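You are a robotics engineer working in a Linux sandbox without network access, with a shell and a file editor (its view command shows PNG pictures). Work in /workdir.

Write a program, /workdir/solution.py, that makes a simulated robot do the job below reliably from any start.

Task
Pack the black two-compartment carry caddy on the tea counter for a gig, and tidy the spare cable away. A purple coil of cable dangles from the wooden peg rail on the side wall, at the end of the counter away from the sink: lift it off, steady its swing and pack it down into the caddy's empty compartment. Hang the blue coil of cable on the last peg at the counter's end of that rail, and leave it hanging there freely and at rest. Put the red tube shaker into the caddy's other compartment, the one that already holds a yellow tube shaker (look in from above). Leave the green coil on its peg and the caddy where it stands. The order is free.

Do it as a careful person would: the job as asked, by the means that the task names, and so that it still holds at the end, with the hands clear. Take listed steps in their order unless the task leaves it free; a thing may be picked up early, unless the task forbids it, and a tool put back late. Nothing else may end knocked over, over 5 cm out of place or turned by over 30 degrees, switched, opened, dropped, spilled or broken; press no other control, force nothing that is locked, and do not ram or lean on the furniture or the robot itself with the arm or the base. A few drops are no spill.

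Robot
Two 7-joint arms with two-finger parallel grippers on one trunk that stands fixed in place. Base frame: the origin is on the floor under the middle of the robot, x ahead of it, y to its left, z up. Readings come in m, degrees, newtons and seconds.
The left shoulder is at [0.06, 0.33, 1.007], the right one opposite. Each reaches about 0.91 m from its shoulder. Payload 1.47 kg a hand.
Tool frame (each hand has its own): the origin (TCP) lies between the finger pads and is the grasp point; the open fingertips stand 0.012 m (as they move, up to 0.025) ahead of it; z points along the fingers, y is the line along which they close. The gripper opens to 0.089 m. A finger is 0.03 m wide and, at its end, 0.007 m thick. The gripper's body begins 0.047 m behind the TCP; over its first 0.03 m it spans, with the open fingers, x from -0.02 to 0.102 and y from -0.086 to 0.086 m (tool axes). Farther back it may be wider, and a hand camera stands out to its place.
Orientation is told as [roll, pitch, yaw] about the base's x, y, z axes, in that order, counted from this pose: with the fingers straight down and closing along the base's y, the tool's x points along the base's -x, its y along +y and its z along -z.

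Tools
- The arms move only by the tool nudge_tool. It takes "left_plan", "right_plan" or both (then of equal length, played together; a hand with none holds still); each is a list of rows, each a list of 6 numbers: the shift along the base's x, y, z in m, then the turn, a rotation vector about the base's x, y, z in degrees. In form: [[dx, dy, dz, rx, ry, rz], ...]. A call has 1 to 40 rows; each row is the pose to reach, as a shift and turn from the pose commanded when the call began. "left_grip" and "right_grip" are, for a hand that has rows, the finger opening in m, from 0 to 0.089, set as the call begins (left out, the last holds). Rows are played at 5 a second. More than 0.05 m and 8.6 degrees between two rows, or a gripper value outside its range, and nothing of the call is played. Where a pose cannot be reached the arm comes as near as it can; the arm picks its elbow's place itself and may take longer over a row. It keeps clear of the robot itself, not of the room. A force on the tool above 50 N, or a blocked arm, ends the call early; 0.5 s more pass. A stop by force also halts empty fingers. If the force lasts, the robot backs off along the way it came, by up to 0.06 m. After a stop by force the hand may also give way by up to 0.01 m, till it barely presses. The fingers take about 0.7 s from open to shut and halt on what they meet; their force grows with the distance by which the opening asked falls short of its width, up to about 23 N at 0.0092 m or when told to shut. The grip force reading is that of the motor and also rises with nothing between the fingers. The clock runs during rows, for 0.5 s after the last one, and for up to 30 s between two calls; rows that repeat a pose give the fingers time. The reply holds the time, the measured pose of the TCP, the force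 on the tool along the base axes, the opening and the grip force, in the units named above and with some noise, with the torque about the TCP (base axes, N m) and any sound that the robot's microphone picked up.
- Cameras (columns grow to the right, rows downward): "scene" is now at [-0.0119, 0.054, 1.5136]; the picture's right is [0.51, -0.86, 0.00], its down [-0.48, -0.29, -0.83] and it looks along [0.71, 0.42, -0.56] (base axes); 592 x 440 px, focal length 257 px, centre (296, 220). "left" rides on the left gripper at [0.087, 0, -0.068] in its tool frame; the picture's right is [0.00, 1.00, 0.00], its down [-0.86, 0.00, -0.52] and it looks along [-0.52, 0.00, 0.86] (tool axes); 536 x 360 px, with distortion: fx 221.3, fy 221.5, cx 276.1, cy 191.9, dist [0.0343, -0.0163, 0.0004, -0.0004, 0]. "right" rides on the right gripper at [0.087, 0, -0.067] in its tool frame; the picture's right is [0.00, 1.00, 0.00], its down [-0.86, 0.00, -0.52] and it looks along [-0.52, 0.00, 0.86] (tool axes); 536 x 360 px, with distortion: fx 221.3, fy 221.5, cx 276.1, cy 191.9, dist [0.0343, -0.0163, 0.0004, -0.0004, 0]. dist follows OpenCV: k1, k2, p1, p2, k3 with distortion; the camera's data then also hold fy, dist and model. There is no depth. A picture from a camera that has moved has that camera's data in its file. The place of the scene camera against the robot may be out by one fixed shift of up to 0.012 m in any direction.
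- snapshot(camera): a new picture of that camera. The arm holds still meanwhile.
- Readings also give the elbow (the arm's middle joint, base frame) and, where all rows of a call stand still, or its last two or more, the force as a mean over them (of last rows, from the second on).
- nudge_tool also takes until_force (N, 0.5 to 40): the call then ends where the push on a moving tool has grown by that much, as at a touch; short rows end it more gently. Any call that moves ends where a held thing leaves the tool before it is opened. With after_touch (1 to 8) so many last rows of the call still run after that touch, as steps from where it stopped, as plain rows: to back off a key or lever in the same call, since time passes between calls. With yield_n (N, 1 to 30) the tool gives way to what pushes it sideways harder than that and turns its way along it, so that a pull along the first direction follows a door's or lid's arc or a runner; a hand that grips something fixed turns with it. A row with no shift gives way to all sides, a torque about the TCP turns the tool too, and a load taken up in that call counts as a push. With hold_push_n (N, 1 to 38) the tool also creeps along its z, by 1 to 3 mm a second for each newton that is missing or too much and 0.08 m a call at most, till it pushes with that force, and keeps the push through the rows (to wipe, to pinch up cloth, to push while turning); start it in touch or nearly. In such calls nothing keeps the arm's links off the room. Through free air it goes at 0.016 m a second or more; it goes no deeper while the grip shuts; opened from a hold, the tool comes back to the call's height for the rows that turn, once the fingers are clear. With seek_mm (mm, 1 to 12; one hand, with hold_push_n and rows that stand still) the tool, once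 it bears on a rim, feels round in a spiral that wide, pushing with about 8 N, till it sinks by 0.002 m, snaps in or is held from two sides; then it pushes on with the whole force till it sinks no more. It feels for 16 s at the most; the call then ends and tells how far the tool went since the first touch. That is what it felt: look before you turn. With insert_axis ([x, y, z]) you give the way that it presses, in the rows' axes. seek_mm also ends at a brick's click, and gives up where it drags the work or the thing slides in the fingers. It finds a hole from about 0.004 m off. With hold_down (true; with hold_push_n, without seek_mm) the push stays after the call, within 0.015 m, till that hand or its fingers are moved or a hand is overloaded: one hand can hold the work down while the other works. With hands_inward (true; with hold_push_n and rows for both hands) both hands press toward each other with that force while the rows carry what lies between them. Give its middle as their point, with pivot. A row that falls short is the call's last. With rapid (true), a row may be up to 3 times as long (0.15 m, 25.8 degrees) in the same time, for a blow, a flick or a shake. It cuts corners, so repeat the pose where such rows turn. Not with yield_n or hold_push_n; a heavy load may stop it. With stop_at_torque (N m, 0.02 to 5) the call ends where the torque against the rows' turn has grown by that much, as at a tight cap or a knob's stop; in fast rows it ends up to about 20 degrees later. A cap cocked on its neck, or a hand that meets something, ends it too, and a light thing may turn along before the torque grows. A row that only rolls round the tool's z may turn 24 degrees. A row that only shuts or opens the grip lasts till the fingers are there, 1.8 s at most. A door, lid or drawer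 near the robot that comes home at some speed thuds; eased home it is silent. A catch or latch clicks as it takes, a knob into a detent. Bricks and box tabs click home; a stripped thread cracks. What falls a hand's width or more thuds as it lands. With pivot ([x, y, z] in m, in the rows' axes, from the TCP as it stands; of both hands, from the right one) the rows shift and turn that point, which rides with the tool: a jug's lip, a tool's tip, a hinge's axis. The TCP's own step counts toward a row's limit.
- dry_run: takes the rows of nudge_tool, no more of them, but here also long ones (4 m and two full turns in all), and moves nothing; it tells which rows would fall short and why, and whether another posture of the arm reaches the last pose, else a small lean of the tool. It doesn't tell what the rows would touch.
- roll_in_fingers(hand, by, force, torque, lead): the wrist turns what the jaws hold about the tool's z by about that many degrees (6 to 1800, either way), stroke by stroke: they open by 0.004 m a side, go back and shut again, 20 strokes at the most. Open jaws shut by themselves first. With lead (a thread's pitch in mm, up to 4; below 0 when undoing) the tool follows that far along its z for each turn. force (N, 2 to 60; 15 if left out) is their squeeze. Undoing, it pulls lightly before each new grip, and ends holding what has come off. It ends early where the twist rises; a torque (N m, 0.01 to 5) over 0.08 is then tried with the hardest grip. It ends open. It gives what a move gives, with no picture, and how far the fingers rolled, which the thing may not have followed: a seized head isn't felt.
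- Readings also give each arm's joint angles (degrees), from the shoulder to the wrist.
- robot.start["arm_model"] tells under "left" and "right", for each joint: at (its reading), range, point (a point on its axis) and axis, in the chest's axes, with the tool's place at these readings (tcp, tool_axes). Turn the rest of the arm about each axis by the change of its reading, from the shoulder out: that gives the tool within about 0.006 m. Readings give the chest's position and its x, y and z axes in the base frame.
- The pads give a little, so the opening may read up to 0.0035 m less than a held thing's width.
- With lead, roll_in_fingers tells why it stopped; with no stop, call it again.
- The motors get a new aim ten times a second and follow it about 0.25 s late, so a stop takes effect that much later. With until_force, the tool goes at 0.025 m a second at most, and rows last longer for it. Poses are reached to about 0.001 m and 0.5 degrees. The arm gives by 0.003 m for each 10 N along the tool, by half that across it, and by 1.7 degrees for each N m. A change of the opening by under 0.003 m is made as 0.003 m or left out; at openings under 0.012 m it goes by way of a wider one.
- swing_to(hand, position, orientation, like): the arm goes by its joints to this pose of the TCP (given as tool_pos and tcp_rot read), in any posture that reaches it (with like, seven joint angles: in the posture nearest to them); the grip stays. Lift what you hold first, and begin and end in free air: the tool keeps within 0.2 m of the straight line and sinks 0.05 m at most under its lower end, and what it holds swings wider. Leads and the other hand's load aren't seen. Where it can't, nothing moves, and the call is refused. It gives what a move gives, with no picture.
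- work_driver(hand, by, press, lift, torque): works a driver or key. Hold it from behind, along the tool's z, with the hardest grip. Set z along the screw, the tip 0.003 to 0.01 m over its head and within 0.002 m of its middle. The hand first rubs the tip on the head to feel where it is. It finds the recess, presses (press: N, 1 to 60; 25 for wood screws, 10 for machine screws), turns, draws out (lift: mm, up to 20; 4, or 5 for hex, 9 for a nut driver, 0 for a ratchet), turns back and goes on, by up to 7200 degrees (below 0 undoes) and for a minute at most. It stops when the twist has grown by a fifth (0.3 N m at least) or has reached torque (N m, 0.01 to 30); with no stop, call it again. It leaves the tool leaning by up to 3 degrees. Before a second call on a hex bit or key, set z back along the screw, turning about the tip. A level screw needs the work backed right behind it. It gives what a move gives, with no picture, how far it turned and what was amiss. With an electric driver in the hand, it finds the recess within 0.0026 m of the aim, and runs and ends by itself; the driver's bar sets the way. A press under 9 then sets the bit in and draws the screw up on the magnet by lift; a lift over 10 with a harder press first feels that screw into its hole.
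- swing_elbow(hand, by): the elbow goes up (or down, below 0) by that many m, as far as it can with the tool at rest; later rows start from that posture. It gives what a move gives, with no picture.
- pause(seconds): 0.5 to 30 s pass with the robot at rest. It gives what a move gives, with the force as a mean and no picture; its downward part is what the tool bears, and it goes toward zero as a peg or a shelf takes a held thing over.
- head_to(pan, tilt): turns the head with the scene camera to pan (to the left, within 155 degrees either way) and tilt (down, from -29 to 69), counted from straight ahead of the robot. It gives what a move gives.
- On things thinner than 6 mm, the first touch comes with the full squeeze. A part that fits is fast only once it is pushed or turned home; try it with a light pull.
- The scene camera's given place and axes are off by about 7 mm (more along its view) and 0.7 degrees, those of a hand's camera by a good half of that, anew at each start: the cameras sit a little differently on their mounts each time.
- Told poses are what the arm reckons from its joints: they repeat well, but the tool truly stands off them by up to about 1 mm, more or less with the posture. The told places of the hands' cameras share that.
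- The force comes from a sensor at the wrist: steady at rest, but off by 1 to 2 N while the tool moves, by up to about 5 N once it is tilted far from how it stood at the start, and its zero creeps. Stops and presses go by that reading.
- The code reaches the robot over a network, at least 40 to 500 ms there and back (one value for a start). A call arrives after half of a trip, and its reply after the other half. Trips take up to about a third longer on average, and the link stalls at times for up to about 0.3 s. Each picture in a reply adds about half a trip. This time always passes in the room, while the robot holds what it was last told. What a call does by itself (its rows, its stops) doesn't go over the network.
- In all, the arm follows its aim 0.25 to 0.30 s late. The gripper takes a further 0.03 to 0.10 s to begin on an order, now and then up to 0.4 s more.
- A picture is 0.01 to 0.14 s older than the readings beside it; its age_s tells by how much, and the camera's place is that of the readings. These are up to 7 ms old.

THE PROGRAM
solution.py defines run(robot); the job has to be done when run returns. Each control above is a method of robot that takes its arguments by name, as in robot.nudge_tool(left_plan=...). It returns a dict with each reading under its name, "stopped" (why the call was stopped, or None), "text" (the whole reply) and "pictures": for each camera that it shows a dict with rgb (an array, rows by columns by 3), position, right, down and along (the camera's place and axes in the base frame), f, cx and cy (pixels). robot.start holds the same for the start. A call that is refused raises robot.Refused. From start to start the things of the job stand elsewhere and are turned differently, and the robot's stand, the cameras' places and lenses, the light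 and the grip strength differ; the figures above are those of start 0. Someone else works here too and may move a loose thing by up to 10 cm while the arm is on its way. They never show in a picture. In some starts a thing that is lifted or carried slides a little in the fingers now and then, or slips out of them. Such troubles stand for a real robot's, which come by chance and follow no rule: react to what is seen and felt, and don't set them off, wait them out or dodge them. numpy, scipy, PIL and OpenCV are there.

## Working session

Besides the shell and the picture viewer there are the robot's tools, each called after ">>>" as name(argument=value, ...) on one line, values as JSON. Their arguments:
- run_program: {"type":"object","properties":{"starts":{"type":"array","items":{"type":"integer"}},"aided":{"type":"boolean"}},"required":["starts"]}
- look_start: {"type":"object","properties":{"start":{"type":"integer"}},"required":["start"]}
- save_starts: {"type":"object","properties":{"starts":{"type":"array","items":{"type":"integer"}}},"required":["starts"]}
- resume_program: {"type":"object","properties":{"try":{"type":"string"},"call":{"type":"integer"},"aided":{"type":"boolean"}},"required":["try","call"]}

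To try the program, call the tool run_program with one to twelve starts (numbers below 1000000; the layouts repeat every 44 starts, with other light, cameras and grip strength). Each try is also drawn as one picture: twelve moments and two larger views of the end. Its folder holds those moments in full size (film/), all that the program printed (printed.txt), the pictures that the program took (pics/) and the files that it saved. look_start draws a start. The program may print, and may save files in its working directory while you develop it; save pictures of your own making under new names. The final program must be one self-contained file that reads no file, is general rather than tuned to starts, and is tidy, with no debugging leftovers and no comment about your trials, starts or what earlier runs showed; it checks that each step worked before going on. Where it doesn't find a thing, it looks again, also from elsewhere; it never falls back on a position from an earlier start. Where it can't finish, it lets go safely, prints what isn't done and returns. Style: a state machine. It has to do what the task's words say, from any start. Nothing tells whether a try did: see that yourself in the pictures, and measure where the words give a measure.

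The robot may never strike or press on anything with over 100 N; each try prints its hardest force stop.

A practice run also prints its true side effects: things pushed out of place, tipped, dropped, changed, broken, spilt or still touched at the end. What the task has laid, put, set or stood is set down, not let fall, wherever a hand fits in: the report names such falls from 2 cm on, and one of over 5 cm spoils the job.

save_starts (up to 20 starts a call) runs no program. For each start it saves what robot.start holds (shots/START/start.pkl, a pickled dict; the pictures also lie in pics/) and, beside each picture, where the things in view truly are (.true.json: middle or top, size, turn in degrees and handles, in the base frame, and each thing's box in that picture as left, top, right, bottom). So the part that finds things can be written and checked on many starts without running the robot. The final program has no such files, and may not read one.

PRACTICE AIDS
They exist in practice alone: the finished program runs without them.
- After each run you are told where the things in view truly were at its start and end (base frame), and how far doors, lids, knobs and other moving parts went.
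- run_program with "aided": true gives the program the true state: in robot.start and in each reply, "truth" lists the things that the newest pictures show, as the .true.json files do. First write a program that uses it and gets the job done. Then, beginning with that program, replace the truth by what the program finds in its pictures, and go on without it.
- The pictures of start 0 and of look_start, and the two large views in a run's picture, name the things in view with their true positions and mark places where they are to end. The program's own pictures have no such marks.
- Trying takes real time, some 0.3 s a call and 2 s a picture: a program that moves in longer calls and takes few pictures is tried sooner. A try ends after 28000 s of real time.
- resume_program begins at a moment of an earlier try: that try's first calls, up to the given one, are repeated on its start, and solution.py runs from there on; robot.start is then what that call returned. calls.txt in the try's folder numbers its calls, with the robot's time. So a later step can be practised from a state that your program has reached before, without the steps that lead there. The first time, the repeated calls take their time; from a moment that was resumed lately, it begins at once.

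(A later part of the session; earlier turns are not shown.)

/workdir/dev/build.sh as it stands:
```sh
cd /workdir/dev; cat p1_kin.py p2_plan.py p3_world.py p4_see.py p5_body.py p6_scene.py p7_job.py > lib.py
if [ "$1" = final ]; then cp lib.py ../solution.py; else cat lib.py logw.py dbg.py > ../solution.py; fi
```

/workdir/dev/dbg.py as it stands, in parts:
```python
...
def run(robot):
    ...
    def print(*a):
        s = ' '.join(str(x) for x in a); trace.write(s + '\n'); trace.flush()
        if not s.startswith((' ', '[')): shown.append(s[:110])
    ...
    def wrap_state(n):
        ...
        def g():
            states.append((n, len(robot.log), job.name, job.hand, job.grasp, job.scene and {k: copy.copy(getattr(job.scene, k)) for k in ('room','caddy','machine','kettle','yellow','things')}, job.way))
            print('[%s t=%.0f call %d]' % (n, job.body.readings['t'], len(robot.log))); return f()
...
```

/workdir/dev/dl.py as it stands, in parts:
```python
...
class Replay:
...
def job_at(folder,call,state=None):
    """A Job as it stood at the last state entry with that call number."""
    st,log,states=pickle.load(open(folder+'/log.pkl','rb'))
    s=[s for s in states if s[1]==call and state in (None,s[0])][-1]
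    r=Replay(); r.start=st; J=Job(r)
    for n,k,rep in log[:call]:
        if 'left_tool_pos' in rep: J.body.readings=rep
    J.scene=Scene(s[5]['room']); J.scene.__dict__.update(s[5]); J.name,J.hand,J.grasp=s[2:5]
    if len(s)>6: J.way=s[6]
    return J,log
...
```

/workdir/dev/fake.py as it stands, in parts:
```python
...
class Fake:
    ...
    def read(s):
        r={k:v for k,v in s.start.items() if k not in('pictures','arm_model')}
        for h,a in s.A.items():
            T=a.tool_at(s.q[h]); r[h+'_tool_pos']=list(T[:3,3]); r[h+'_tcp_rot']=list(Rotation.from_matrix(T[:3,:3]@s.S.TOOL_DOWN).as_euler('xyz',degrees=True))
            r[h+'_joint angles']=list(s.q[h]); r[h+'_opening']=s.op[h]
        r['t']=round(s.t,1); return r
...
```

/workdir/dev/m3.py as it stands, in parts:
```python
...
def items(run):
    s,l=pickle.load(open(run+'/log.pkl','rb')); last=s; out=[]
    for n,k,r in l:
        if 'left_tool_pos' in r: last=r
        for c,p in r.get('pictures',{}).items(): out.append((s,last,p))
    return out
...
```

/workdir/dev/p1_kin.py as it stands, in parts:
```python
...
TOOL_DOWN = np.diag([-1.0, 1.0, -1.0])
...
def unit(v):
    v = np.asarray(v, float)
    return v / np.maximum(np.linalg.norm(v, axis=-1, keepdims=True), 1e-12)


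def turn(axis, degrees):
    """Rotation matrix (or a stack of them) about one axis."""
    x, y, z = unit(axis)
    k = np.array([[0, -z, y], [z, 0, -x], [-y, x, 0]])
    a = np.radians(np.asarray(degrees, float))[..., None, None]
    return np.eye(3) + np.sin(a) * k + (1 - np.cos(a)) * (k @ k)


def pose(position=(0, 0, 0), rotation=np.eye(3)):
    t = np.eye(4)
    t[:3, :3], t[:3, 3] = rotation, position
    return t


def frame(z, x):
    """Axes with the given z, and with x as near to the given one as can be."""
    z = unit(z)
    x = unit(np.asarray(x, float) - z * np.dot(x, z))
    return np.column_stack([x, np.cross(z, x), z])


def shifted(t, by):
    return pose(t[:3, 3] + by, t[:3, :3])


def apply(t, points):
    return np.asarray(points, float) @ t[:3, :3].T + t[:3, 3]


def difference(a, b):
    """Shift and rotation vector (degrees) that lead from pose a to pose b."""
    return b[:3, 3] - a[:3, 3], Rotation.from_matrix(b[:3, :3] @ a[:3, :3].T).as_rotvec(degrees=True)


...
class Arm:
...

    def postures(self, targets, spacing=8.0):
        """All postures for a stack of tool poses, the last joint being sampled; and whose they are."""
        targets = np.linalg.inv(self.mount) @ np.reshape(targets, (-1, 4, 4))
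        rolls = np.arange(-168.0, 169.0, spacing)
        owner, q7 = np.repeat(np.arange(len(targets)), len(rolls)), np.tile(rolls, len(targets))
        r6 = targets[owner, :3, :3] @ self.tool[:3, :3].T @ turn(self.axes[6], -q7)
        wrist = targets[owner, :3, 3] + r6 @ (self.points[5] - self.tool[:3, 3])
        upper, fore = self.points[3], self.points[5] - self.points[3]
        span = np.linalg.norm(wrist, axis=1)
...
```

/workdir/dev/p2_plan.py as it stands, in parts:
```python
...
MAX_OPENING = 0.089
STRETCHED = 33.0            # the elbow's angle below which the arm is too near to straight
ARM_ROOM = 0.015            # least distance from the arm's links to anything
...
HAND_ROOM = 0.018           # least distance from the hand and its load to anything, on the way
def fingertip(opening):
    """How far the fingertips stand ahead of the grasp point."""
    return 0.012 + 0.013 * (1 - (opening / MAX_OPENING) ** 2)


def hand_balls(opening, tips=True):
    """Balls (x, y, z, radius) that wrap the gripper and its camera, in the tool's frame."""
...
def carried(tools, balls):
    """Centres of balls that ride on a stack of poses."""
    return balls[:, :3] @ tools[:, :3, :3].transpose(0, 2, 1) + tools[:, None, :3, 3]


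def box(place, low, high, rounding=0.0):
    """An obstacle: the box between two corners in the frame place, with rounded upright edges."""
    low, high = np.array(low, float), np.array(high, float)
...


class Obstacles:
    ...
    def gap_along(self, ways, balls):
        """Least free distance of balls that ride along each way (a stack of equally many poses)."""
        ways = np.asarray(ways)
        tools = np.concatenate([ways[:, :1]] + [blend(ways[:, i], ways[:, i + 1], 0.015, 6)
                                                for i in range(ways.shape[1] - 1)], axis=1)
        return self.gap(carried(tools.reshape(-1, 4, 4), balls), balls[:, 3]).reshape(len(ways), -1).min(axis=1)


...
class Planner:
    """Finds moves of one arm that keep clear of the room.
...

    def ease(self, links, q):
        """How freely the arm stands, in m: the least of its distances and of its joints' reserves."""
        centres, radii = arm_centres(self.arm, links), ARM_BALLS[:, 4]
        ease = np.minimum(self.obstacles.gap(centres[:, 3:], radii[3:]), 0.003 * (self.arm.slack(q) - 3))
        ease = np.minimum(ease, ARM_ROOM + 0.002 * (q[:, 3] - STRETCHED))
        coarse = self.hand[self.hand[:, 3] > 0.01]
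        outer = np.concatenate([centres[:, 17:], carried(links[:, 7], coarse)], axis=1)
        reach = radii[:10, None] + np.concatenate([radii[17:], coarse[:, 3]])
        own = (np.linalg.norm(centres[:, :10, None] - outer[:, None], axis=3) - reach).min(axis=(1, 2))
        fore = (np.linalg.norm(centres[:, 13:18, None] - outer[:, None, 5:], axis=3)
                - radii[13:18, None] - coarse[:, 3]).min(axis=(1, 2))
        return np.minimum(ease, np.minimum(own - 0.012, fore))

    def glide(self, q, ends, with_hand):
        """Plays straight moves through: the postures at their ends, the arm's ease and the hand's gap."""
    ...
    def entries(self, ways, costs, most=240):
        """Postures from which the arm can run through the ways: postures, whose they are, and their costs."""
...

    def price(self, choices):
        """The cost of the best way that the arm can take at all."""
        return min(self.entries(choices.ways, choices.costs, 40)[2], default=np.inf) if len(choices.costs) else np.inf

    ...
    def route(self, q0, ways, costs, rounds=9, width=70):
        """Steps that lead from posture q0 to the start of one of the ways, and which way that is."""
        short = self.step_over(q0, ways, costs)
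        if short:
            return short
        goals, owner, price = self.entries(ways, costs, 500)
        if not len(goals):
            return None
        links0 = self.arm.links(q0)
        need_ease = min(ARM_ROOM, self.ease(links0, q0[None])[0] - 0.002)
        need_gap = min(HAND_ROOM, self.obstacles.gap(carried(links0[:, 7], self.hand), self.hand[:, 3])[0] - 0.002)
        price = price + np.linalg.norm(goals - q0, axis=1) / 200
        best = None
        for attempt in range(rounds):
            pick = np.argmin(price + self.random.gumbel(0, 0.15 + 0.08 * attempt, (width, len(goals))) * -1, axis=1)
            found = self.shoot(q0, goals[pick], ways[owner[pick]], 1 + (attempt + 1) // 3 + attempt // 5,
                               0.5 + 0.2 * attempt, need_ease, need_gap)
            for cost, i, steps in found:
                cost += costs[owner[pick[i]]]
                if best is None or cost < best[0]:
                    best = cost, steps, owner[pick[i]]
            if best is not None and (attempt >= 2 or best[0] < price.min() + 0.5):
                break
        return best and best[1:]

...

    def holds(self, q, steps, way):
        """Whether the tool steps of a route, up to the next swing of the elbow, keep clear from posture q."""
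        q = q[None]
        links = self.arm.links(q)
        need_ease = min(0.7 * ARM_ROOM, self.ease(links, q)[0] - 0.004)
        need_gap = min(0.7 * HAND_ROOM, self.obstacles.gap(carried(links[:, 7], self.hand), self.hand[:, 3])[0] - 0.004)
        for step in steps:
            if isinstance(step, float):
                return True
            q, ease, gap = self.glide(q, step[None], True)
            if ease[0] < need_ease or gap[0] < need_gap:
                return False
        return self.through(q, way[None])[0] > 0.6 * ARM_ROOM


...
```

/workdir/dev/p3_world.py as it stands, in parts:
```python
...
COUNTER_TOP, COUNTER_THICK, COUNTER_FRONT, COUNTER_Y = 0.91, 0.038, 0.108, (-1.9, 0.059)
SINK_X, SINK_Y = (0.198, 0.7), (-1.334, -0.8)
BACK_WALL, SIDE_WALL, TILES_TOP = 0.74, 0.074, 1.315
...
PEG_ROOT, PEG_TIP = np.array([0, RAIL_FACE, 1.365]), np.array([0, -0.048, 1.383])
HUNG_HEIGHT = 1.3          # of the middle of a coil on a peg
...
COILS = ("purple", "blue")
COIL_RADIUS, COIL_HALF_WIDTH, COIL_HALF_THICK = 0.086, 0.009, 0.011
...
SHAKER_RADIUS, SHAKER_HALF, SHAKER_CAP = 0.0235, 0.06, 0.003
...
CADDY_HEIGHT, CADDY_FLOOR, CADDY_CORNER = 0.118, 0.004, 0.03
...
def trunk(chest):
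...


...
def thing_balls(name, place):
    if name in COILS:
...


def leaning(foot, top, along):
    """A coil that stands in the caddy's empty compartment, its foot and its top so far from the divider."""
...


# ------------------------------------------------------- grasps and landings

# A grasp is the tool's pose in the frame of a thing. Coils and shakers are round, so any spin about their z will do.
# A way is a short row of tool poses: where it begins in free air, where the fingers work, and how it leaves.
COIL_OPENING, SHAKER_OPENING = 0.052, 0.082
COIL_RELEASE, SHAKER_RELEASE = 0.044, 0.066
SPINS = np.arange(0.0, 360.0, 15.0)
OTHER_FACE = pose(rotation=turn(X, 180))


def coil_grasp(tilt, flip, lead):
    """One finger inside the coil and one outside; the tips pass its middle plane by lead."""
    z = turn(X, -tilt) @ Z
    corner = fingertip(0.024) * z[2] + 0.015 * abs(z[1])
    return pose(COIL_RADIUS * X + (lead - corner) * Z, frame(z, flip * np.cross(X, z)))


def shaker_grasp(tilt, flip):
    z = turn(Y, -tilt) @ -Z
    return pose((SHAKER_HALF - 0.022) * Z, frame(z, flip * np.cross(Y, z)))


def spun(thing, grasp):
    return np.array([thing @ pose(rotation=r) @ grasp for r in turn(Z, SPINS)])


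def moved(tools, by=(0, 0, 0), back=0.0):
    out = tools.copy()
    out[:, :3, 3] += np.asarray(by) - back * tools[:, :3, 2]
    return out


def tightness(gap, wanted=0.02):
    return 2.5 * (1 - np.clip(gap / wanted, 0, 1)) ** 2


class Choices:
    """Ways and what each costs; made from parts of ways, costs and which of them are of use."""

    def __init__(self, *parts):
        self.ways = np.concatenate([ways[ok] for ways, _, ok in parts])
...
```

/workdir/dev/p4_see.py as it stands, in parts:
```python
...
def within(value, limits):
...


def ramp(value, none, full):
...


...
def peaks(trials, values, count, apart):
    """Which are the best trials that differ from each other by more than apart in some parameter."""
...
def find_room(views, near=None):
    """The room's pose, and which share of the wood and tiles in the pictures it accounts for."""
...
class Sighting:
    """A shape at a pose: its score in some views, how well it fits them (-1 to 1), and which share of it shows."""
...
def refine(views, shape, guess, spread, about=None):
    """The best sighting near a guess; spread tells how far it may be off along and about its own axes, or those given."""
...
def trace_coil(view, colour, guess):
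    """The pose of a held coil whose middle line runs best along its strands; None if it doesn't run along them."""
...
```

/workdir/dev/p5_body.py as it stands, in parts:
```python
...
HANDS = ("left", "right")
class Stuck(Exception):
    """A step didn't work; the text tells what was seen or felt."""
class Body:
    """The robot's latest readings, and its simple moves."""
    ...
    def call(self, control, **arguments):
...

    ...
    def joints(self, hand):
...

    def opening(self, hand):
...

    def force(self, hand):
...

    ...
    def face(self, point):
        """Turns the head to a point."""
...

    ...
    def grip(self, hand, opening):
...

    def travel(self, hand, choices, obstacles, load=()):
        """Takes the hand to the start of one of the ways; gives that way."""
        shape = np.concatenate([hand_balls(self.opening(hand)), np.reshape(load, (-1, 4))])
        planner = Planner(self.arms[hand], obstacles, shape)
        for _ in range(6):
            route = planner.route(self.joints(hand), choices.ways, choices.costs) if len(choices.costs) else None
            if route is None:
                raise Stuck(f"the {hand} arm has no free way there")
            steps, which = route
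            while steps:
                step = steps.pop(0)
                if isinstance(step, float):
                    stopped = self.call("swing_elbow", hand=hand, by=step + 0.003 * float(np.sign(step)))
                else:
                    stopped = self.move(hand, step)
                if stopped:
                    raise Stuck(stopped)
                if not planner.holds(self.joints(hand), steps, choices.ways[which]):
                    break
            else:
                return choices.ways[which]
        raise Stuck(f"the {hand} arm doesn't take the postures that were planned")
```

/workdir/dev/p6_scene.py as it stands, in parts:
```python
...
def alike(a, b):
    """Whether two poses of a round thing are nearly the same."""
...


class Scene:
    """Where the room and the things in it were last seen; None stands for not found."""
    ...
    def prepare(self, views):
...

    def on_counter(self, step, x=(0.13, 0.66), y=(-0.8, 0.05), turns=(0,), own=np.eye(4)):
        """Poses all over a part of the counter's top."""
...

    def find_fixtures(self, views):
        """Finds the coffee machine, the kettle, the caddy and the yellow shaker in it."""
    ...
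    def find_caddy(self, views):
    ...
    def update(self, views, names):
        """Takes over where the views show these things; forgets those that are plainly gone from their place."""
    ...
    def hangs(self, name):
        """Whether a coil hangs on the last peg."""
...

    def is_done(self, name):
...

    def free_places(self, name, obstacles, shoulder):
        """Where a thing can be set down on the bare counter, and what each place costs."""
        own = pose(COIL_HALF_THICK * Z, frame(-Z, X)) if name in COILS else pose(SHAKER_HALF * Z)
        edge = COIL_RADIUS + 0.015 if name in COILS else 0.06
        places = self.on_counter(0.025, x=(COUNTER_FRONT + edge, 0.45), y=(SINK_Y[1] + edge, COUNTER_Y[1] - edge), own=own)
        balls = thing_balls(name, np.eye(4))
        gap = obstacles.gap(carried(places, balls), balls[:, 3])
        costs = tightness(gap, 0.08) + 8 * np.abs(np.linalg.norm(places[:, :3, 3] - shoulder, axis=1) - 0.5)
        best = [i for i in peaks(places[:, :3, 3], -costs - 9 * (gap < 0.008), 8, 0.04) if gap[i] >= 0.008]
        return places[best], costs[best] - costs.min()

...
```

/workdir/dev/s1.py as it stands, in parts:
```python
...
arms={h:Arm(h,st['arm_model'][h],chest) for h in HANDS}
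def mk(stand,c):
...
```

```bash
cd /workdir/dev && python3 - <<'E'
p=open('p1_kin.py').read()
p=p.replace('''    def postures(self''','''    def reserve(self, targets, elbow):
        """How much farther than these tool poses the arm reaches with its elbow at this angle."""
        span = np.linalg.norm(self.points[3] + turn(self.axes[3], elbow) @ (self.points[5] - self.points[3]))
        wrist = (self.points[5] - self.tool[:3, 3]) @ self.tool[:3, :3]
        shoulder = np.einsum("...ji,...j->...i", targets[..., :3, :3], self.shoulder - targets[..., :3, 3])
        return span - np.hypot(np.linalg.norm(shoulder[..., :2], axis=-1) - np.linalg.norm(wrist[:2]), shoulder[..., 2] - wrist[2])

    def postures(self''')
open('p1_kin.py','w').write(p)

p=open('p2_plan.py').read()
p=p.replace('''        ways = np.asarray(ways)
        tools = np.concatenate([ways[:, :1]]''','''        if not len(ways):
            return np.zeros(0)
        tools = np.concatenate([ways[:, :1]]''')
p=p.replace('''    def ease(self, links, q):''','''    def gaps(self, ways, balls):
        """Least free distance of balls that ride along each way; below zero also where the way is out of reach."""
        gap = np.where(self.arm.reserve(ways, STRETCHED).min(axis=1) > 0.002, 1.0, -1.0)
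        for part in [ways[:, i:i + 1] for i in range(ways.shape[1])] + [ways] * (ways.shape[1] > 1):
            gap[gap > 0] = np.minimum(gap[gap > 0], self.obstacles.gap_along(part[gap > 0], balls))
        return gap

    def ease(self, links, q):''')
p=p.replace('''    def holds(self, q, steps, way):''','''    def escape(self, q0):
        """The end of a short straight move that takes the hand out of a tight place, or None."""
        links = self.arm.links(q0)
        ends = np.tile(links[0, 7], (80, 1, 1))
        ends[:, :3, 3] += 0.08 * unit(unit(Z - links[0, 7, :3, 2]) + self.random.normal(0, 0.6, (80, 3)))
        q, ease, gap = self.glide(np.tile(q0, (80, 1)), ends, True)
        before, after = (self.obstacles.gap(carried(tools, self.hand), self.hand[:, 3]) for tools in (links[:, 7], ends))
        ok = (ease > min(ARM_ROOM, self.ease(links, q0[None])[0] - 0.003)) & (gap > min(HAND_ROOM, before[0] - 0.002))
        return ends[np.argmax(np.where(ok, after + gap + np.minimum(ease, 0.03), -1))] if ok.any() else None

    def holds(self, q, steps, way):''')
p=p.replace('''price + self.random.gumbel(0, 0.15 + 0.08 * attempt, (width, len(goals))) * -1''','''price - self.random.gumbel(0, 0.15 + 0.08 * attempt, (width, len(goals)))''')
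open('p2_plan.py','w').write(p)

p=open('p3_world.py').read()
p=p[:p.index('# ------------------------------------------------------- grasps')]+'''# ------------------------------------------------------- grasps and landings

# A grasp is the tool's pose in the frame of a thing. Coils and shakers are round, so any spin about their z will do.
# A way is a short row of tool poses that begins in free air, leads to where the fingers work, and leaves again.
COIL_OPENING, SHAKER_OPENING = 0.052, 0.082
COIL_RELEASE, SHAKER_RELEASE = 0.044, 0.056
SPINS = np.arange(0.0, 360.0, 15.0)
FACES = (np.eye(4), pose(rotation=turn(X, 180)))


def coil_grasp(tilt, flip, lead):
    """One finger inside the coil and one outside; the tips pass its middle plane by lead."""
    z = turn(X, -tilt) @ Z
    corner = fingertip(0.024) * z[2] + 0.015 * abs(z[1])
    return pose(COIL_RADIUS * X + (lead - corner) * Z, frame(z, flip * np.cross(X, z)))


def shaker_grasp(tilt, flip, depth):
    """The fingers on both sides of the shaker, so far under its top."""
    z = turn(Y, -tilt) @ -Z
    return pose((SHAKER_HALF - depth) * Z, frame(z, flip * np.cross(Y, z)))


def spun(things, grasp):
    spins = np.array([pose(rotation=r) @ grasp for r in turn(Z, SPINS)])
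    return (np.reshape(things, (-1, 1, 4, 4)) @ spins).reshape(-1, 4, 4)


def moved(tools, by=(0, 0, 0), back=0.0):
    out = tools.copy()
    out[:, :3, 3] += np.asarray(by) - back * tools[:, :3, 2]
    return out


def tightness(gap, least, wanted=0.02):
    """What a free distance costs: nothing from wanted on, and endlessly much under the least."""
    return np.where(gap > least, 2.5 * (1 - np.clip(gap / wanted, 0, 1)) ** 2, np.inf)


class Choices:
    """The cheapest of some ways, from parts of ways and their costs; the fingers work at pose number work."""

    def __init__(self, parts, work=0, most=120):
        ways, costs = (np.concatenate(column) for column in zip(*parts))
        best = np.argsort(costs)[:min(most, np.isfinite(costs).sum())]
        self.ways, self.costs, self.work = ways[best], costs[best], work


def unhooking(planner, room, coil, grasp):
    """Ways to take a hanging coil: in along the fingers, up off the peg, and out past its tip."""
    tools, out = spun(coil, grasp), -room[:3, 1]
    clear = (apply(room, PEG_TIP) - coil[:3, 3]) @ out + 0.05
    ways = np.stack([moved(tools, back=0.09), tools, moved(tools, 0.03 * Z + 0.012 * out),
                     moved(tools, 0.055 * Z + clear * out)], axis=1)
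    gap = planner.gaps(ways, hand_balls(COIL_OPENING, tips=False))
    tips = planner.gaps(ways[:, :2], hand_balls(COIL_OPENING))
    height = (tools[:, 2, 3] - coil[2, 3]) / COIL_RADIUS
    costs = tightness(gap, 0.006) + tightness(tips, 0, 0.012) + 0.5 * np.maximum(-height - 0.3, 0)
    return Choices([(ways, np.where(height < 0.8, costs, np.inf))], 1)


def lifting(planner, name, thing, grasp):
    """Ways to take a thing up from where it stands or lies; the counter's top isn't among the obstacles."""
    tools = spun([thing @ face for face in FACES], grasp)
    hand, load = hand_balls(COIL_OPENING if name in COILS else SHAKER_OPENING), thing_balls(name, np.linalg.inv(grasp))
    tools = tools[((carried(tools, hand)[:, :, 2] - hand[:, 3]).min(axis=1) > COUNTER_TOP - 0.002) & (tools[:, 2, 2] < 0.2)]
    level, along, parts = tools[:, :3, 2] * [1, 1, 0], planner.obstacles.gap_along, []
    for start, rise in ((moved(tools, 0.015 * Z, back=0.08), 0.07), (moved(tools, 0.06 * Z, back=0.04), 0.07),
                        (moved(tools, 0.1 * Z), 0.14)):
        ways = np.stack([start, moved(tools, back=0.035), tools, moved(tools, 0.02 * Z),
                         moved(tools, rise * Z - 0.03 * level)], axis=1)
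        gap = planner.gaps(ways, hand)
        ways, gap = ways[gap > 0], gap[gap > 0]
        gap = np.minimum(gap, along(ways[:, :1], hand) - HAND_ROOM + 0.004)
        free = along(ways[:, 3:], load) - np.minimum(along(ways[:, 2:3], load), 0.015)
        parts.append((ways, tightness(gap, 0.003, 0.025) + tightness(free + 0.02, 0.012) + 0.05 * len(parts)))
    return Choices(parts, 2, 40)


def hanging(planner, room, grasp):
    """Ways to hang a held coil: over the peg's tip, down onto the peg, and back along the fingers."""
    seat = PEG_ROOT + 0.33 * (PEG_TIP - PEG_ROOT)
    coil = room @ pose([*seat[:2], HUNG_HEIGHT], frame(Y, Z))
    tools, out = spun(coil, grasp), -room[:3, 1]
    ways = np.stack([moved(tools, 0.055 * Z + 0.12 * out), moved(tools, 0.03 * Z), tools, moved(tools, back=0.09)], axis=1)
    height = (tools[:, 2, 3] - coil[2, 3]) / COIL_RADIUS
    costs = tightness(planner.gaps(ways, hand_balls(COIL_OPENING)), 0.006) + 0.5 * np.maximum(-height, 0)
    return Choices([(ways, np.where(height < 0.8, costs, np.inf))], 2)


def packing(planner, caddy, grasp):
    """Ways to stand a held coil in the empty compartment, best leaning towards the divider as it will rest."""
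    parts = []
    for foot, top, cost in ((0.083, 0.04, 0.0), (0.078, 0.055, 0.2), (0.04, 0.075, 0.8), (0.034, 0.115, 1.0)):
        for along in (0.0, 0.035, -0.035):
            coil = caddy @ leaning(foot, top, along)
            tools = spun([coil @ face for face in FACES], grasp)
            tools = tools[tools[:, 2, 3] > coil[2, 3] + 0.01]
            ways = np.stack([moved(tools, 0.15 * Z), moved(tools, 0.03 * Z), tools, moved(tools, 0.01 * Z, back=0.08)], axis=1)
            low = 1 - (tools[:, 2, 3] - coil[2, 3]) / COIL_RADIUS
            parts.append((ways, cost + 4 * abs(along) + 0.5 * low + tightness(planner.gaps(ways, hand_balls(COIL_RELEASE)), 0.005)))
    return Choices(parts, 2)


def stowing(planner, places, costs, grasp):
    """Ways to stand a held shaker at one of the places in the caddy.

    An upright hand doesn't reach far when it is high, so the shaker may come in leaning towards the shoulder.
    """
    hand, load = hand_balls(SHAKER_RELEASE), thing_balls("red", np.linalg.inv(grasp))
    tools, costs = spun(places, grasp), np.repeat(costs, len(SPINS))
    low = np.stack([moved(tools, 0.03 * Z), tools], axis=1)
    first = Choices([(np.arange(len(tools)), costs + tightness(planner.gaps(low, hand), 0.004))], most=40).ways
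    tools, costs, parts = tools[first], costs[first], []
    middles = (tools @ np.linalg.inv(grasp))[:, :3, 3]
    axes = np.cross(Z, unit((planner.arm.shoulder - middles) * [1, 1, 0]))
    for lean, swing in ((0, 0), (12, 0), (22, 0), (18, 40), (18, -40)):
        above = []
        for rise, share in ((COUNTER_TOP + CADDY_HEIGHT + SHAKER_HALF + 0.028 - middles[:, 2], 1), (np.full(len(tools), 0.08), 0.4)):
            tilt = Rotation.from_rotvec(share * lean * axes @ turn(Z, swing), degrees=True).as_matrix().reshape(-1, 3, 3)
            above.append(np.array([pose(middle + up * Z, r) @ pose(-middle) @ tool
                                   for middle, up, r, tool in zip(middles, rise, tilt, tools)]).reshape(-1, 4, 4))
        way_in = [*above, moved(tools, 0.03 * Z)]
        ways = np.stack([*way_in, tools, *way_in[::-1]], axis=1)
        gap = np.minimum(planner.gaps(ways[:, :4], hand), planner.gaps(ways[:, :3], load) + 0.005)
        parts.append((ways, costs + 0.008 * lean + tightness(gap, 0.004)))
    return Choices(parts, 3)


def setting(planner, name, places, costs, grasp):
    """Ways to set a held thing down at one of the places on the counter."""
    hand = hand_balls(COIL_RELEASE if name in COILS else SHAKER_RELEASE)
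    tools, costs = spun([place @ face for place in places for face in FACES], grasp), np.repeat(costs, len(FACES) * len(SPINS))
    clear = (carried(tools, hand)[:, :, 2] - hand[:, 3]).min(axis=1) > COUNTER_TOP - 0.006
    ways = np.stack([moved(tools, 0.07 * Z), moved(tools, 0.025 * Z), tools, moved(tools, 0.055 * Z, back=0.03)], axis=1)
    use = clear & (tools[:, 2, 2] < 0.2)
    return Choices([(ways[use], costs[use] + tightness(planner.gaps(ways[use], hand), 0.005))], 2)


def vantages(planner, camera, target, towards, across, distance):
    """Poses from which a hand's camera sees the target from about the given direction and distance."""
    random, count = np.random.default_rng(3), 400
    directions = unit(unit(towards) + random.normal(0, 0.25, (count, 3)))
    distances = distance * random.uniform(0.85, 1.2, count)
    rolls = random.choice([0, 180], count) + random.normal(0, 25, count)
    tools = np.array([pose(target + d * far, frame(-d, across) @ turn(Z, roll) @ turn(X, -10)) @ np.linalg.inv(camera)
                      for d, far, roll in zip(directions, distances, rolls)])[:, None]
    costs = 8 * (1 - directions @ unit(towards)) + np.abs(distances / distance - 1) + np.sin(np.radians(rolls)) ** 2
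    return Choices([(tools, costs + tightness(planner.gaps(tools, hand_balls(MAX_OPENING)), 0.03, 0.05))])


def parkings(planner, zone):
    """Poses for an idle hand: near its own shoulder, in free air, and far from where the work is."""
    random, count = np.random.default_rng(4), 300
    places = planner.arm.shoulder + random.uniform([0.1, -0.25, 0.05], [0.4, 0.25, 0.35], (count, 3))
    spins = Rotation.from_rotvec(random.normal(0, [15, 25, 30], (count, 3)), degrees=True).as_matrix()
    tools = np.array([pose(place, spin @ TOOL_DOWN) for place, spin in zip(places, spins)])[:, None]
    hand = hand_balls(MAX_OPENING)
    away = zone.gap(carried(tools[:, 0], hand), hand[:, 3], 0.2)
    return Choices([(tools, tightness(planner.gaps(tools, hand), 0.03, 0.05) + tightness(away, -1, 0.2))])
'''
open('p3_world.py','w').write(p)

p=open('p5_body.py').read()
p=p[:p.index('    def travel(')]+'''    def travel(self, hand, choices, obstacles, load=()):
        """Takes the hand to the start of one of the ways; gives that way up to where the fingers work, and the rest."""
        shape = np.concatenate([hand_balls(self.opening(hand)), np.reshape(load, (-1, 4))])
        planner, escapes = Planner(self.arms[hand], obstacles, shape), 0
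        if not np.isfinite(planner.price(choices, 500)):
            raise Stuck(f"the {hand} arm can't work there")
        for _ in range(8):
            steps, which = planner.route(self.joints(hand), choices.ways, choices.costs) or (None, None)
            if steps is None:
                out, escapes = planner.escape(self.joints(hand)), escapes + 1
                if out is None or escapes > 2 or self.move(hand, out, until_force=10):
                    raise Stuck(f"the {hand} arm has no free way there")
                continue
            while steps:
                step = steps.pop(0)
                if isinstance(step, float):
                    stopped = self.call("swing_elbow", hand=hand, by=step + 0.003 * float(np.sign(step)))
                else:
                    stopped = self.move(hand, step)
                if stopped:
                    raise Stuck(stopped)
                if not planner.holds(self.joints(hand), steps, choices.ways[which]):
                    break
            else:
                return np.split(choices.ways[which], [choices.work + 1])
        raise Stuck(f"the {hand} arm doesn't take the postures that were planned")
'''
open('p5_body.py','w').write(p)
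p=open('p2_plan.py').read()
p=p.replace('''    def price(self, choices):''','''    def price(self, choices, most=60):''').replace("choices.costs, 40)[2]","choices.costs, most)[2]")
open('p2_plan.py','w').write(p)

p=open('p6_scene.py').read()
p=p[:p.index('    def free_places(')]+'''    def free_places(self, name, obstacles, origin, shoulder):
        """Where on the bare counter a thing from origin can be set down in easy reach, and what each place costs."""
        own = pose(COIL_HALF_THICK * Z, frame(-Z, X)) if name in COILS else pose(SHAKER_HALF * Z)
        edge = COIL_RADIUS + 0.005 if name in COILS else 0.07
        places = self.on_counter(0.025, x=(COUNTER_FRONT + edge, 0.45), y=(SINK_Y[1] + edge, COUNTER_Y[1] - edge), own=own)
        balls, middles = thing_balls(name, np.eye(4)), places[:, :3, 3]
        costs = (tightness(obstacles.gap(carried(places, balls), balls[:, 3]), 0.008, 0.08) + 2 * np.linalg.norm(middles - origin, axis=1)
                 + 12 * np.maximum(np.abs(np.linalg.norm(middles - shoulder, axis=1) - 0.48) - 0.12, 0))
        best = [i for i in peaks(middles, -costs, 8, 0.04) if np.isfinite(costs[i])]
        return places[best], costs[best] - costs.min(where=np.isfinite(costs), initial=9)

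    def shaker_places(self):
        """Where the red shaker can stand in the yellow one's compartment, and what each place costs.

        The places a little above the floor are for where the hand doesn't fit in any deeper.
        """
        spots = np.array([[x, y, z] for x in (0.055, 0.065, 0.073, 0.08) for y in np.linspace(-0.126, 0.126, 13) for z in (0, 0.014, 0.028, 0.04)])
        places = np.array([self.caddy @ pose(spot + (CADDY_FLOOR + SHAKER_HALF) * Z) for spot in spots])
        apart = np.linalg.norm(places[:, :2, 3] - self.yellow[:2, 3], axis=1)
        costs = (15 * np.abs(spots[:, 0] - 0.062) + 0.15 * (np.abs(spots[:, 1]) > 0.11) + 90 * spots[:, 2]
                 + tightness(apart - 0.05, 0.02, 0.1))
        return places[np.isfinite(costs)], costs[np.isfinite(costs)]
'''
open('p6_scene.py','w').write(p)
E
cat > p7_job.py <<'E'


# ------------------------------------------------------- the state machine

GOALS = {"purple": "the purple coil isn't packed in the caddy's empty compartment",
         "blue": "the blue coil doesn't hang on the last peg",
         "red": "the red shaker isn't in the yellow shaker's compartment"}
WIDTHS = {"purple": (0.012, 0.042), "blue": (0.012, 0.042), "red": (0.036, 0.056)}
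MOST_TRIES, MOST_TROUBLES = 10, 25

# Outlooks in the room's frame: the point to look at, the direction to look from, and the distance.
OVER_THE_END = ([0.32, -0.14, 0.95], [-0.45, -0.1, 1], 0.4)
BEFORE_THE_RAIL = ([0, 0.04, HUNG_HEIGHT], [-0.1, -1, 0.2], 0.33)
FURTHER_OUTLOOKS = [([0.35, -0.6, 0.95], [-0.4, -0.4, 1], 0.42), ([0.35, -0.2, 0.95], [-0.8, 0.3, 1], 0.36)]


class Job:
    """Each state is a method that does one step, checks it, and gives the next state."""

    def __init__(self, robot):
        self.body = Body(robot)
        self.scene = None
        self.views = [self.body.view(camera, picture) for camera, picture in robot.start["pictures"].items()]
        self.hand = None            # the hand at work
        self.name = None            # the thing at work
        self.grasp = None           # the tool's pose in that thing's frame
        self.holding = False
        self.aside = None           # the hand for which the thing is set down within easy reach; None: it goes to its goal
        self.way_in = self.way_out = None
        self.tries = dict.fromkeys(GOALS, 0)
        self.troubles = 0
        self.inspected = False

    def run(self):
        state = self.orient
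        while state:
            try:
                state = state()
            except Stuck as trouble:
                print(f"{state.__name__} ({self.name}): {trouble}")
                self.troubles += 1
                state = self.recover if self.troubles < MOST_TROUBLES else self.finish

    # ---- helpers

    def work_zone(self):
        return Obstacles([box(self.scene.room, [-0.15, -0.7, 0.85], [0.55, SIDE_WALL, 1.55])])

    def in_the_way(self, hand):
        balls = self.body.balls(hand, 0, 0)
        return self.work_zone().gap(balls[None, :, :3], balls[:, 3])[0] < 0

    def obstacles(self, hand, without=None, counter=True, parked=False):
        """What this hand has to keep clear of; with parked, as it will be once the other arm is out of the way."""
        other = HANDS[hand == "left"]
        balls = () if parked and self.in_the_way(other) else self.body.balls(other, 0.02, 0.02)
        return self.scene.obstacles(Obstacles(trunk(self.body.chest), balls), without, counter)

    def planner(self, hand, without=None, counter=True):
        return Planner(self.body.arms[hand], self.obstacles(hand, without, counter, True), hand_balls(COIL_OPENING))

    def employ(self, hand):
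        """Makes this hand the one at work, and parks the other if it is in the way."""
        other, self.hand = HANDS[hand == "left"], hand
        if self.in_the_way(other):
            obstacles = self.obstacles(other)
            try:
                self.body.travel(other, parkings(Planner(self.body.arms[other], obstacles, ()), self.work_zone()), obstacles)
            except Stuck as trouble:
                print(f"parking the {other} arm: {trouble}")

    def look_from(self, target, towards, distance):
        """Views of a place in the room from a hand's camera, if one can get there, and from the head."""
        room, offers = self.scene.room, []
        across = np.cross(towards, X if abs(towards[2]) > 0.7 else Z)
        for hand in HANDS:
            planner = self.planner(hand)
            choices = vantages(planner, self.body.cameras[hand], apply(room, target), room[:3, :3] @ towards,
                               room[:3, :3] @ across, distance)
            offers.append((planner.price(choices) + np.linalg.norm(planner.arm.shoulder - apply(room, [0.2, -0.2, 1.1]))
                           + 0.5 * (self.hand not in (None, hand)), hand, choices))
        price, hand, choices = min(offers, key=lambda offer: offer[0])
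        views = []
        if np.isfinite(price):
            self.employ(hand)
            self.body.travel(hand, choices, self.obstacles(hand))
            if self.body.opening(hand) < MAX_OPENING - 0.01:
                self.body.grip(hand, MAX_OPENING)
            views.append(self.body.view(hand))
        self.body.face(apply(room, [0.2, -0.25, 1.1]))
        return views + [self.body.view("scene")]

    def over_the_caddy(self):
        middle = [0.25, -0.45, 0.97]
        if self.scene.caddy is not None:
            middle = apply(np.linalg.inv(self.scene.room) @ self.scene.caddy, 0.06 * Z)
        return middle, [-0.15, 0, 1], 0.42

    def grasps(self):
        """The grasps that may be tried on the thing at work, the better ones first, and what each costs."""
        if self.name in COILS:
            lead = 0.009 if abs(self.scene.things[self.name][2, 2]) > 0.9 else 0.02
            grasps = [(coil_grasp(tilt, flip, lead), 0.003 * abs(tilt)) for tilt in range(-45, 46, 15) for flip in (1, -1)]
            edge_on = [ramp(-(grasp @ self.body.cameras["left"])[2, 3], 0.06, 0.01) for grasp, _ in grasps]
            grasps = [(grasp, cost + 0.5 * share) for (grasp, cost), share in zip(grasps, edge_on)]
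        else:
            grasps = [(shaker_grasp(tilt, flip, depth), 0.004 * tilt + cost) for tilt in (0, 10, 20, 30, 45, 60, 75, 88)
                      for flip in (1, -1)[:1 + bool(tilt)] for depth, cost in ((0.018, 0), (0.005, 0.4))]
        return sorted(grasps, key=lambda offer: offer[1])

    def takings(self, hand, grasp):
        thing = self.scene.things[self.name]
        if self.scene.hangs(self.name):
            return unhooking(self.planner(hand, self.name), self.scene.room, thing, grasp)
        return lifting(self.planner(hand, self.name, False), self.name, thing, grasp)

    def landings(self, hand, grasp, aside):
        scene, planner = self.scene, self.planner(hand, self.name, not aside)
        if aside:
            origin = (self.body.tool(hand) if self.holding else scene.things[self.name])[:3, 3]
            places, costs = scene.free_places(self.name, planner.obstacles, origin, self.body.arms[aside].shoulder)
            if len(places) or self.name == "red" or scene.hangs("purple") or scene.hangs("blue"):
                return setting(planner, self.name, places, costs, grasp)
            return hanging(planner, scene.room, grasp)
        if self.name == "blue":
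            return hanging(planner, scene.room, grasp)
        if self.name == "purple":
            return packing(planner, scene.caddy, grasp)
        return stowing(planner, *scene.shaker_places(), grasp)

    def best_offer(self, *jobs):
        """The cost, the hand and the grasp with which all the jobs (hand and grasp to choices) are best done."""
        best = np.inf, None, None
        for hand in sorted(HANDS, key=lambda hand: hand != self.hand):
            planner = self.planner(hand, self.name)
            for grasp, cost in self.grasps():
                cost += 0.5 * (hand != self.hand)
                for job in jobs:
                    cost += planner.price(job(hand, grasp)) if cost + 0.15 < best[0] else np.inf
                if cost < best[0]:
                    best = cost, hand, grasp
        return best

    def has_hold(self):
        return within(self.body.opening(self.hand), WIDTHS[self.name])

    def move(self, target, step=0.02, force=8):
        """A short move near things that must not meet any."""
        stopped = self.body.move(self.hand, target, step, until_force=force)
        if stopped:
            raise Stuck(stopped)

    def measure_grasp(self):
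        """Looks how the thing lies in the fingers; tells whether that differs from what was thought."""
        views = self.scene.prepare([self.body.view(self.hand)])
        tool = self.body.tool(self.hand)
        expected = tool @ np.linalg.inv(self.grasp)
        if self.name in COILS:
            found = trace_coil(views[0], self.name, expected)
        else:
            sighting = refine(views, self.scene.shapes["red"], expected, (0.006, 0, 0.006, 0, 6, 0), about=tool)
            found = sighting.pose if sighting.fit > 0.2 else None
        if found is None:
            print("   in hand: not seen")
            return False
        shift, spin = difference(expected, found)
        print("   in hand", np.round(1000 * shift @ tool[:3, :3]), np.round(spin @ tool[:3, :3]))
        changed = np.linalg.norm(shift) > 0.01 or np.linalg.norm(spin) > 8
        if changed:
            self.grasp = np.linalg.inv(found) @ tool
        return changed

    # ---- states

    def orient(self):
        """Finds the room from where the robot stands, turning the head if the first pictures don't do."""
        room, share = find_room(self.views)
        for pan in (0, 45, -45, 90, -90):
            if share > 0.5:
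                break
            self.body.call("head_to", pan=pan, tilt=30)
            self.views.append(self.body.view("scene"))
            room, share = find_room(self.views)
        if share < 0.4:
            print("the counter and the peg rail weren't found")
            return self.finish
        self.scene = Scene(room)
        return self.survey

    def survey(self):
        """Looks over the counter and into the caddy from above, and from further places while something is missing."""
        scene = self.scene
        views = self.look_from(*OVER_THE_END)
        scene.room = find_room(self.views + views, scene.room)[0]
        scene.find_caddy(scene.prepare(self.views + views))
        outlook = self.over_the_caddy()
        scene.caddy = scene.yellow = None
        views += self.look_from(*outlook)
        for towards in ([-0.3, 0.6, 1], [-0.3, -0.6, 1], [-0.7, 0, 1], None):
            scene.room = find_room(self.views + views, scene.room)[0]
            scene.find_fixtures(views)
            if scene.yellow is not None or towards is None:
                break
            views += self.look_from(self.over_the_caddy()[0], towards, 0.4)
        scene.update(views, GOALS)
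        self.views += views
        return self.choose

    def search(self):
        """Looks for the thing at work from several places."""
        outlooks = [OVER_THE_END, self.over_the_caddy(), *FURTHER_OUTLOOKS]
        if self.name in COILS:
            outlooks.insert(0 if self.name == "purple" else 2, BEFORE_THE_RAIL)
        views = []
        for outlook in outlooks:
            views += self.look_from(*outlook)
            self.scene.update(views, [self.name])
            if self.scene.things[self.name] is not None:
                return self.choose
        print(f"the {self.name} thing wasn't found")
        self.tries[self.name] = MOST_TRIES
        return self.choose

    def choose(self):
        """Takes up the next part of the job that is open and can be done."""
        scene = self.scene
        for name in GOALS:
            blocked = scene.hangs("purple") if name == "blue" else scene.yellow is None
            if not scene.is_done(name) and not blocked and self.tries[name] < MOST_TRIES:
                self.name, self.inspected = name, False
                return self.search if scene.things[name] is None else self.plan
        self.name = None
        return self.finish if self.inspected else self.inspect

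    def plan(self):
        """Chooses a hand and a grasp; a thing that can't well go straight to its goal is first brought nearer."""
        self.tries[self.name] += 1
        to_goal = partial(self.landings, aside=None)
        (cost, hand, grasp), self.aside = self.best_offer(self.takings, to_goal), None
        print("   plan", self.name, hand, round(cost, 2))
        if cost > 2:
            least, placer, _ = self.best_offer(to_goal)
            if least + 1 < cost:
                detour = self.best_offer(self.takings, partial(self.landings, aside=placer))
                print("   detour", round(least, 2), round(detour[0], 2), detour[1], placer)
                if least + min(detour[0], 1 + 0.3 * detour[0]) + 0.3 * self.tries[self.name] + 0.7 < cost:
                    (cost, hand, grasp), self.aside = detour, placer
        if hand is None:
            print(f"no arm reaches the {self.name} thing with a grasp that is of use")
            self.tries[self.name] += MOST_TRIES // 2 - 1
            if self.tries[self.name] < MOST_TRIES:
                self.scene.things[self.name] = None
            return self.choose
        self.employ(hand)
        self.grasp = grasp
        return self.approach

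    def approach(self):
        """Goes in front of the thing and looks again, until it is seen where the way leads."""
        body, hand, scene = self.body, self.hand, self.scene
        body.grip(hand, COIL_OPENING if self.name in COILS else SHAKER_OPENING)
        for _ in range(4):
            before = scene.things[self.name]
            self.way_in, self.way_out = body.travel(hand, self.takings(hand, self.grasp), self.obstacles(hand))
            view = body.view(hand)
            if scene.hangs(self.name):
                scene.room = find_room(self.views + [view] * 2, scene.room)[0]
            scene.update([view], GOALS)
            after = scene.things[self.name]
            if after is None or not alike(before, after):
                print("   approach: moved", after is not None and np.round(1000 * (after - before)[:3, 3]))
                return self.choose
            shift = after[:3, 3] - before[:3, 3]
            print("   approach", np.round(1000 * shift))
            if np.linalg.norm(shift) < 0.004:
                self.way_in, self.way_out = moved(self.way_in, shift), moved(self.way_out, shift)
                return self.take
        raise Stuck("the thing isn't seen twice in the same place")

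    def take(self):
        """Brings the fingers round the thing, shuts them and lifts it clear."""
        body, hand, thing = self.body, self.hand, self.scene.things[self.name]
        try:
            for target in self.way_in[1:]:
                self.move(target, 0.012, 4)
            there = Sighting(self.scene.prepare([body.view(hand)]), self.scene.shapes[self.name], thing)
            print("   there", round(there.fit, 2), round(there.shown, 2))
            if there.fit < -0.3:
                raise Stuck("the thing isn't seen between the fingers")
            body.grip(hand, 0)
            print("   width", body.opening(hand))
            if not self.has_hold():
                raise Stuck(f"the fingers shut to {body.opening(hand):.3f} m")
        except Stuck:
            body.grip(hand, COIL_OPENING if self.name in COILS else SHAKER_OPENING)
            for target in self.way_in[-2::-1]:
                body.move(hand, target, 0.015)
            raise
        self.holding, self.scene.things[self.name] = True, None
        for target in self.way_out:
            self.move(target, 0.012, 15)
        return self.steady

    def steady(self):
        """Holds still until the load is quiet, and checks that it is in the fingers."""
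        for _ in range(5):
            before = self.body.force(self.hand)
            self.body.call("pause", seconds=1.0)
            if np.linalg.norm(self.body.force(self.hand) - before) < 0.6:
                break
        if not self.has_hold():
            raise Stuck("the fingers are empty after the lift")
        self.measure_grasp()
        return self.carry

    def carry(self):
        """Takes the thing above its place, and looks again how it lies in the fingers."""
        for _ in range(4):
            load = thing_balls(self.name, np.linalg.inv(self.grasp))
            self.way_in, self.way_out = self.body.travel(self.hand, self.landings(self.hand, self.grasp, self.aside),
                                                         self.obstacles(self.hand, self.name), load)
            if not self.has_hold():
                raise Stuck("the fingers are empty after the carry")
            if not self.measure_grasp():
                break
        return self.lower

    def lower(self):
        """Brings the thing down until its place bears it, or as far as the hand fits in."""
        body, hand, seat = self.body, self.hand, self.way_in[-1]
        short = 0
        if self.name == "red" and not self.aside:
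            short = (seat @ np.linalg.inv(self.grasp))[2, 3] - (COUNTER_TOP + CADDY_FLOOR + SHAKER_HALF)
        lowest, passed = seat[2, 3] - (0.025 if short < 0.007 else 0), [self.way_in[0]]
        try:
            for target in self.way_in[1:-1]:
                stopped = body.move(hand, target, 0.015, until_force=4)
                if np.linalg.norm(difference(body.tool(hand), target)[0]) > 0.012:
                    raise Stuck(stopped or "the arm falls short of the place")
                passed.append(target)
            last = np.inf
            for _ in range(3):
                here = body.tool(hand)
                touched = body.move(hand, shifted(here, (lowest - here[2, 3]) * Z), 0.005, until_force=3)
                above = body.tool(hand)[2, 3] - seat[2, 3]
                print("   lower", bool(touched), round(above, 4), round(short, 3), body.force(hand))
                if not self.has_hold():
                    raise Stuck("the fingers are empty on the way down")
                if not touched and short < 0.007:
                    raise Stuck("nothing bears the thing where its place was seen")
                if above < 0.008 or (above < 0.03 and above + short < 0.045 and last - above < 0.003):
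                    return self.release
                last = above
            raise Stuck(f"the thing is stopped {above:.3f} m above its place")
        except Stuck:
            for target in passed[::-1]:
                body.move(hand, target, 0.015)
            raise

    def release(self):
        """Lets go, draws back, and looks where the thing has come to rest."""
        body, hand, scene = self.body, self.hand, self.scene
        scene.things[self.name] = body.tool(hand) @ np.linalg.inv(self.grasp)
        offset = body.tool(hand)[:3, 3] - self.way_in[-1, :3, 3]
        body.grip(hand, max(COIL_RELEASE, body.opening(hand) + 0.016) if self.name in COILS else SHAKER_RELEASE)
        self.holding = False
        for target in self.way_out:
            self.move(shifted(target, offset), 0.012)
            offset = 0.5 * offset
        for _ in range(5):
            before = scene.things[self.name]
            body.call("pause", seconds=1.3)
            scene.update([body.view(hand)], [self.name])
            after = scene.things[self.name]
            print("   rest", after is not None and np.round(1000 * (after - before)[:3, 3]), scene.is_done(self.name))
            if after is None or np.linalg.norm((after - before)[:3, 3]) < 0.003:
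                break
        return self.choose

    def recover(self):
        """After trouble: goes on with what is still held, else looks afresh where things are."""
        if self.scene is None or self.hand is None:
            return self.orient if self.scene is None else self.survey
        if self.holding and self.has_hold():
            self.tries[self.name] += 1
            self.aside = self.hand if self.tries[self.name] % 3 == 0 else self.aside
            return self.steady
        self.holding = False
        if self.scene.caddy is None:
            return self.survey
        self.body.call("pause", seconds=2.0)
        self.scene.update([self.body.view(self.hand), self.body.view("scene")], GOALS)
        return self.choose

    def inspect(self):
        """Looks at the result from above the caddy, which also takes the hand clear of everything."""
        self.inspected = True
        self.scene.update(self.look_from(*self.over_the_caddy()), GOALS)
        return self.choose

    def finish(self):
        """Tells what isn't done."""
        missing = [text for name, text in GOALS.items() if self.scene is None or not self.scene.is_done(name)]
        print("not done: " + "; ".join(missing) if missing else "done")


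def run(robot):
    Job(robot).run()
E
sed -i '1s/^/from functools import partial\n\n/' p1_kin.py
sed -i 's/, job.way))/, (job.way_in, job.way_out), job.aside))/' dbg.py
sed -i 's/if len(s)>6: J.way=s\[6\]/if len(s)>7: (J.way_in,J.way_out),J.aside=s[6:8]/' dl.py
sh build.sh
cat > s2.py <<'E'
from s1 import *
from multiprocessing import Pool
def work(a):
    stand,c,h=a; r=Replay(); r.start=st; J=Job(r); J.scene=mk(stand,c); J.name='red'; J.hand=h; J.scene.things['red']=J.scene.room@pose([0.37,-0.1,0.97]); J.scene.things['blue']=J.scene.room@pose([0,0.03,1.3],frame(Y,Z))
    t=time.time(); cost,hand,g=J.best_offer(partial(J.landings,aside=None)); t=time.time()-t
    if hand is None: return f'{a} none {t:.1f}'
    L=J.landings(hand,g,None); P=J.planner(hand,'red'); q,ow,pr=P.entries(L.ways,L.costs,200); w=L.ways[ow[np.argmin(pr)]]
    return f"{a} {cost:.2f} {hand} tilt {np.degrees(np.arccos(-g[2,2])):.0f} d {0.06-g[2,3]:.3f} at {(np.linalg.inv(J.scene.caddy)@w[3]@np.linalg.inv(g))[:3,3]-0.064*Z} gap {P.gaps(w[None],hand_balls(0.056))} lean {np.linalg.norm(difference(w[0],w[3])[1]):.0f} t {t:.1f}"
A=[((-0.37,-0.5,0),(0.21,-0.41),'left'),((-0.37,-0.46,0),(0.21,-0.52),'left'),((-0.42,-0.46,0),(0.21,-0.45),'left'),((-0.42,-0.46,0),(0.21,-0.52),'left'),((-0.42,-0.46,0),(0.25,-0.45),'left'),((-0.47,-0.46,0),(0.21,-0.45),'left'),((-0.47,-0.5,0),(0.21,-0.51),'left'),((-0.47,-0.46,0),(0.25,-0.45),'left'),((-0.47,-0.51,45),(0.25,-0.45),'right'),((-0.47,-0.51,45),(0.21,-0.41),'right'),((-0.37,-0.4,90),(0.21,-0.40),'right')]
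with Pool(2) as P:
    for o in P.imap(work,A): print(o)
E
python3 s2.py
```

```text
((-0.37, -0.5, 0), (0.21, -0.41), 'left') 0.46 left tilt 0 d 0.018 at [ 0.08   0.021 -0.   ] gap [0.016] lean 12 t 9.3
((-0.37, -0.46, 0), (0.21, -0.52), 'left') 1.50 right tilt 0 d 0.018 at [ 0.073 -0.021 -0.   ] gap [0.013] lean 12 t 35.0
((-0.42, -0.46, 0), (0.21, -0.45), 'left') 1.72 left tilt 10 d 0.018 at [ 0.073  0.126 -0.   ] gap [0.006] lean 12 t 18.4
((-0.42, -0.46, 0), (0.21, -0.52), 'left') 1.88 left tilt 10 d 0.018 at [ 0.073  0.126 -0.   ] gap [0.006] lean 12 t 16.3
((-0.42, -0.46, 0), (0.25, -0.45), 'left') 2.12 left tilt 20 d 0.005 at [ 0.08   0.126 -0.   ] gap [0.007] lean 12 t 11.0
((-0.47, -0.46, 0), (0.21, -0.45), 'left') 2.12 left tilt 20 d 0.005 at [ 0.08   0.126 -0.   ] gap [0.007] lean 12 t 9.1
((-0.47, -0.5, 0), (0.21, -0.51), 'left') 2.17 left tilt 20 d 0.005 at [ 0.08   0.126 -0.   ] gap [0.007] lean 12 t 9.4
((-0.47, -0.46, 0), (0.25, -0.45), 'left') 4.85 left tilt 30 d 0.005 at [0.08  0.126 0.028] gap [0.006] lean 12 t 4.9
((-0.47, -0.51, 45), (0.25, -0.45), 'right') 0.21 right tilt 10 d 0.018 at [ 0.065  0.021 -0.   ] gap [0.018] lean 12 t 3.6
((-0.47, -0.51, 45), (0.21, -0.41), 'right') 0.21 right tilt 10 d 0.018 at [ 0.065  0.021 -0.   ] gap [0.018] lean 12 t 3.4
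((-0.37, -0.4, 90), (0.21, -0.4), 'right') 0.11 right tilt 10 d 0.018 at [ 0.065  0.021 -0.   ] gap [0.018] lean 0 t 2.8
```

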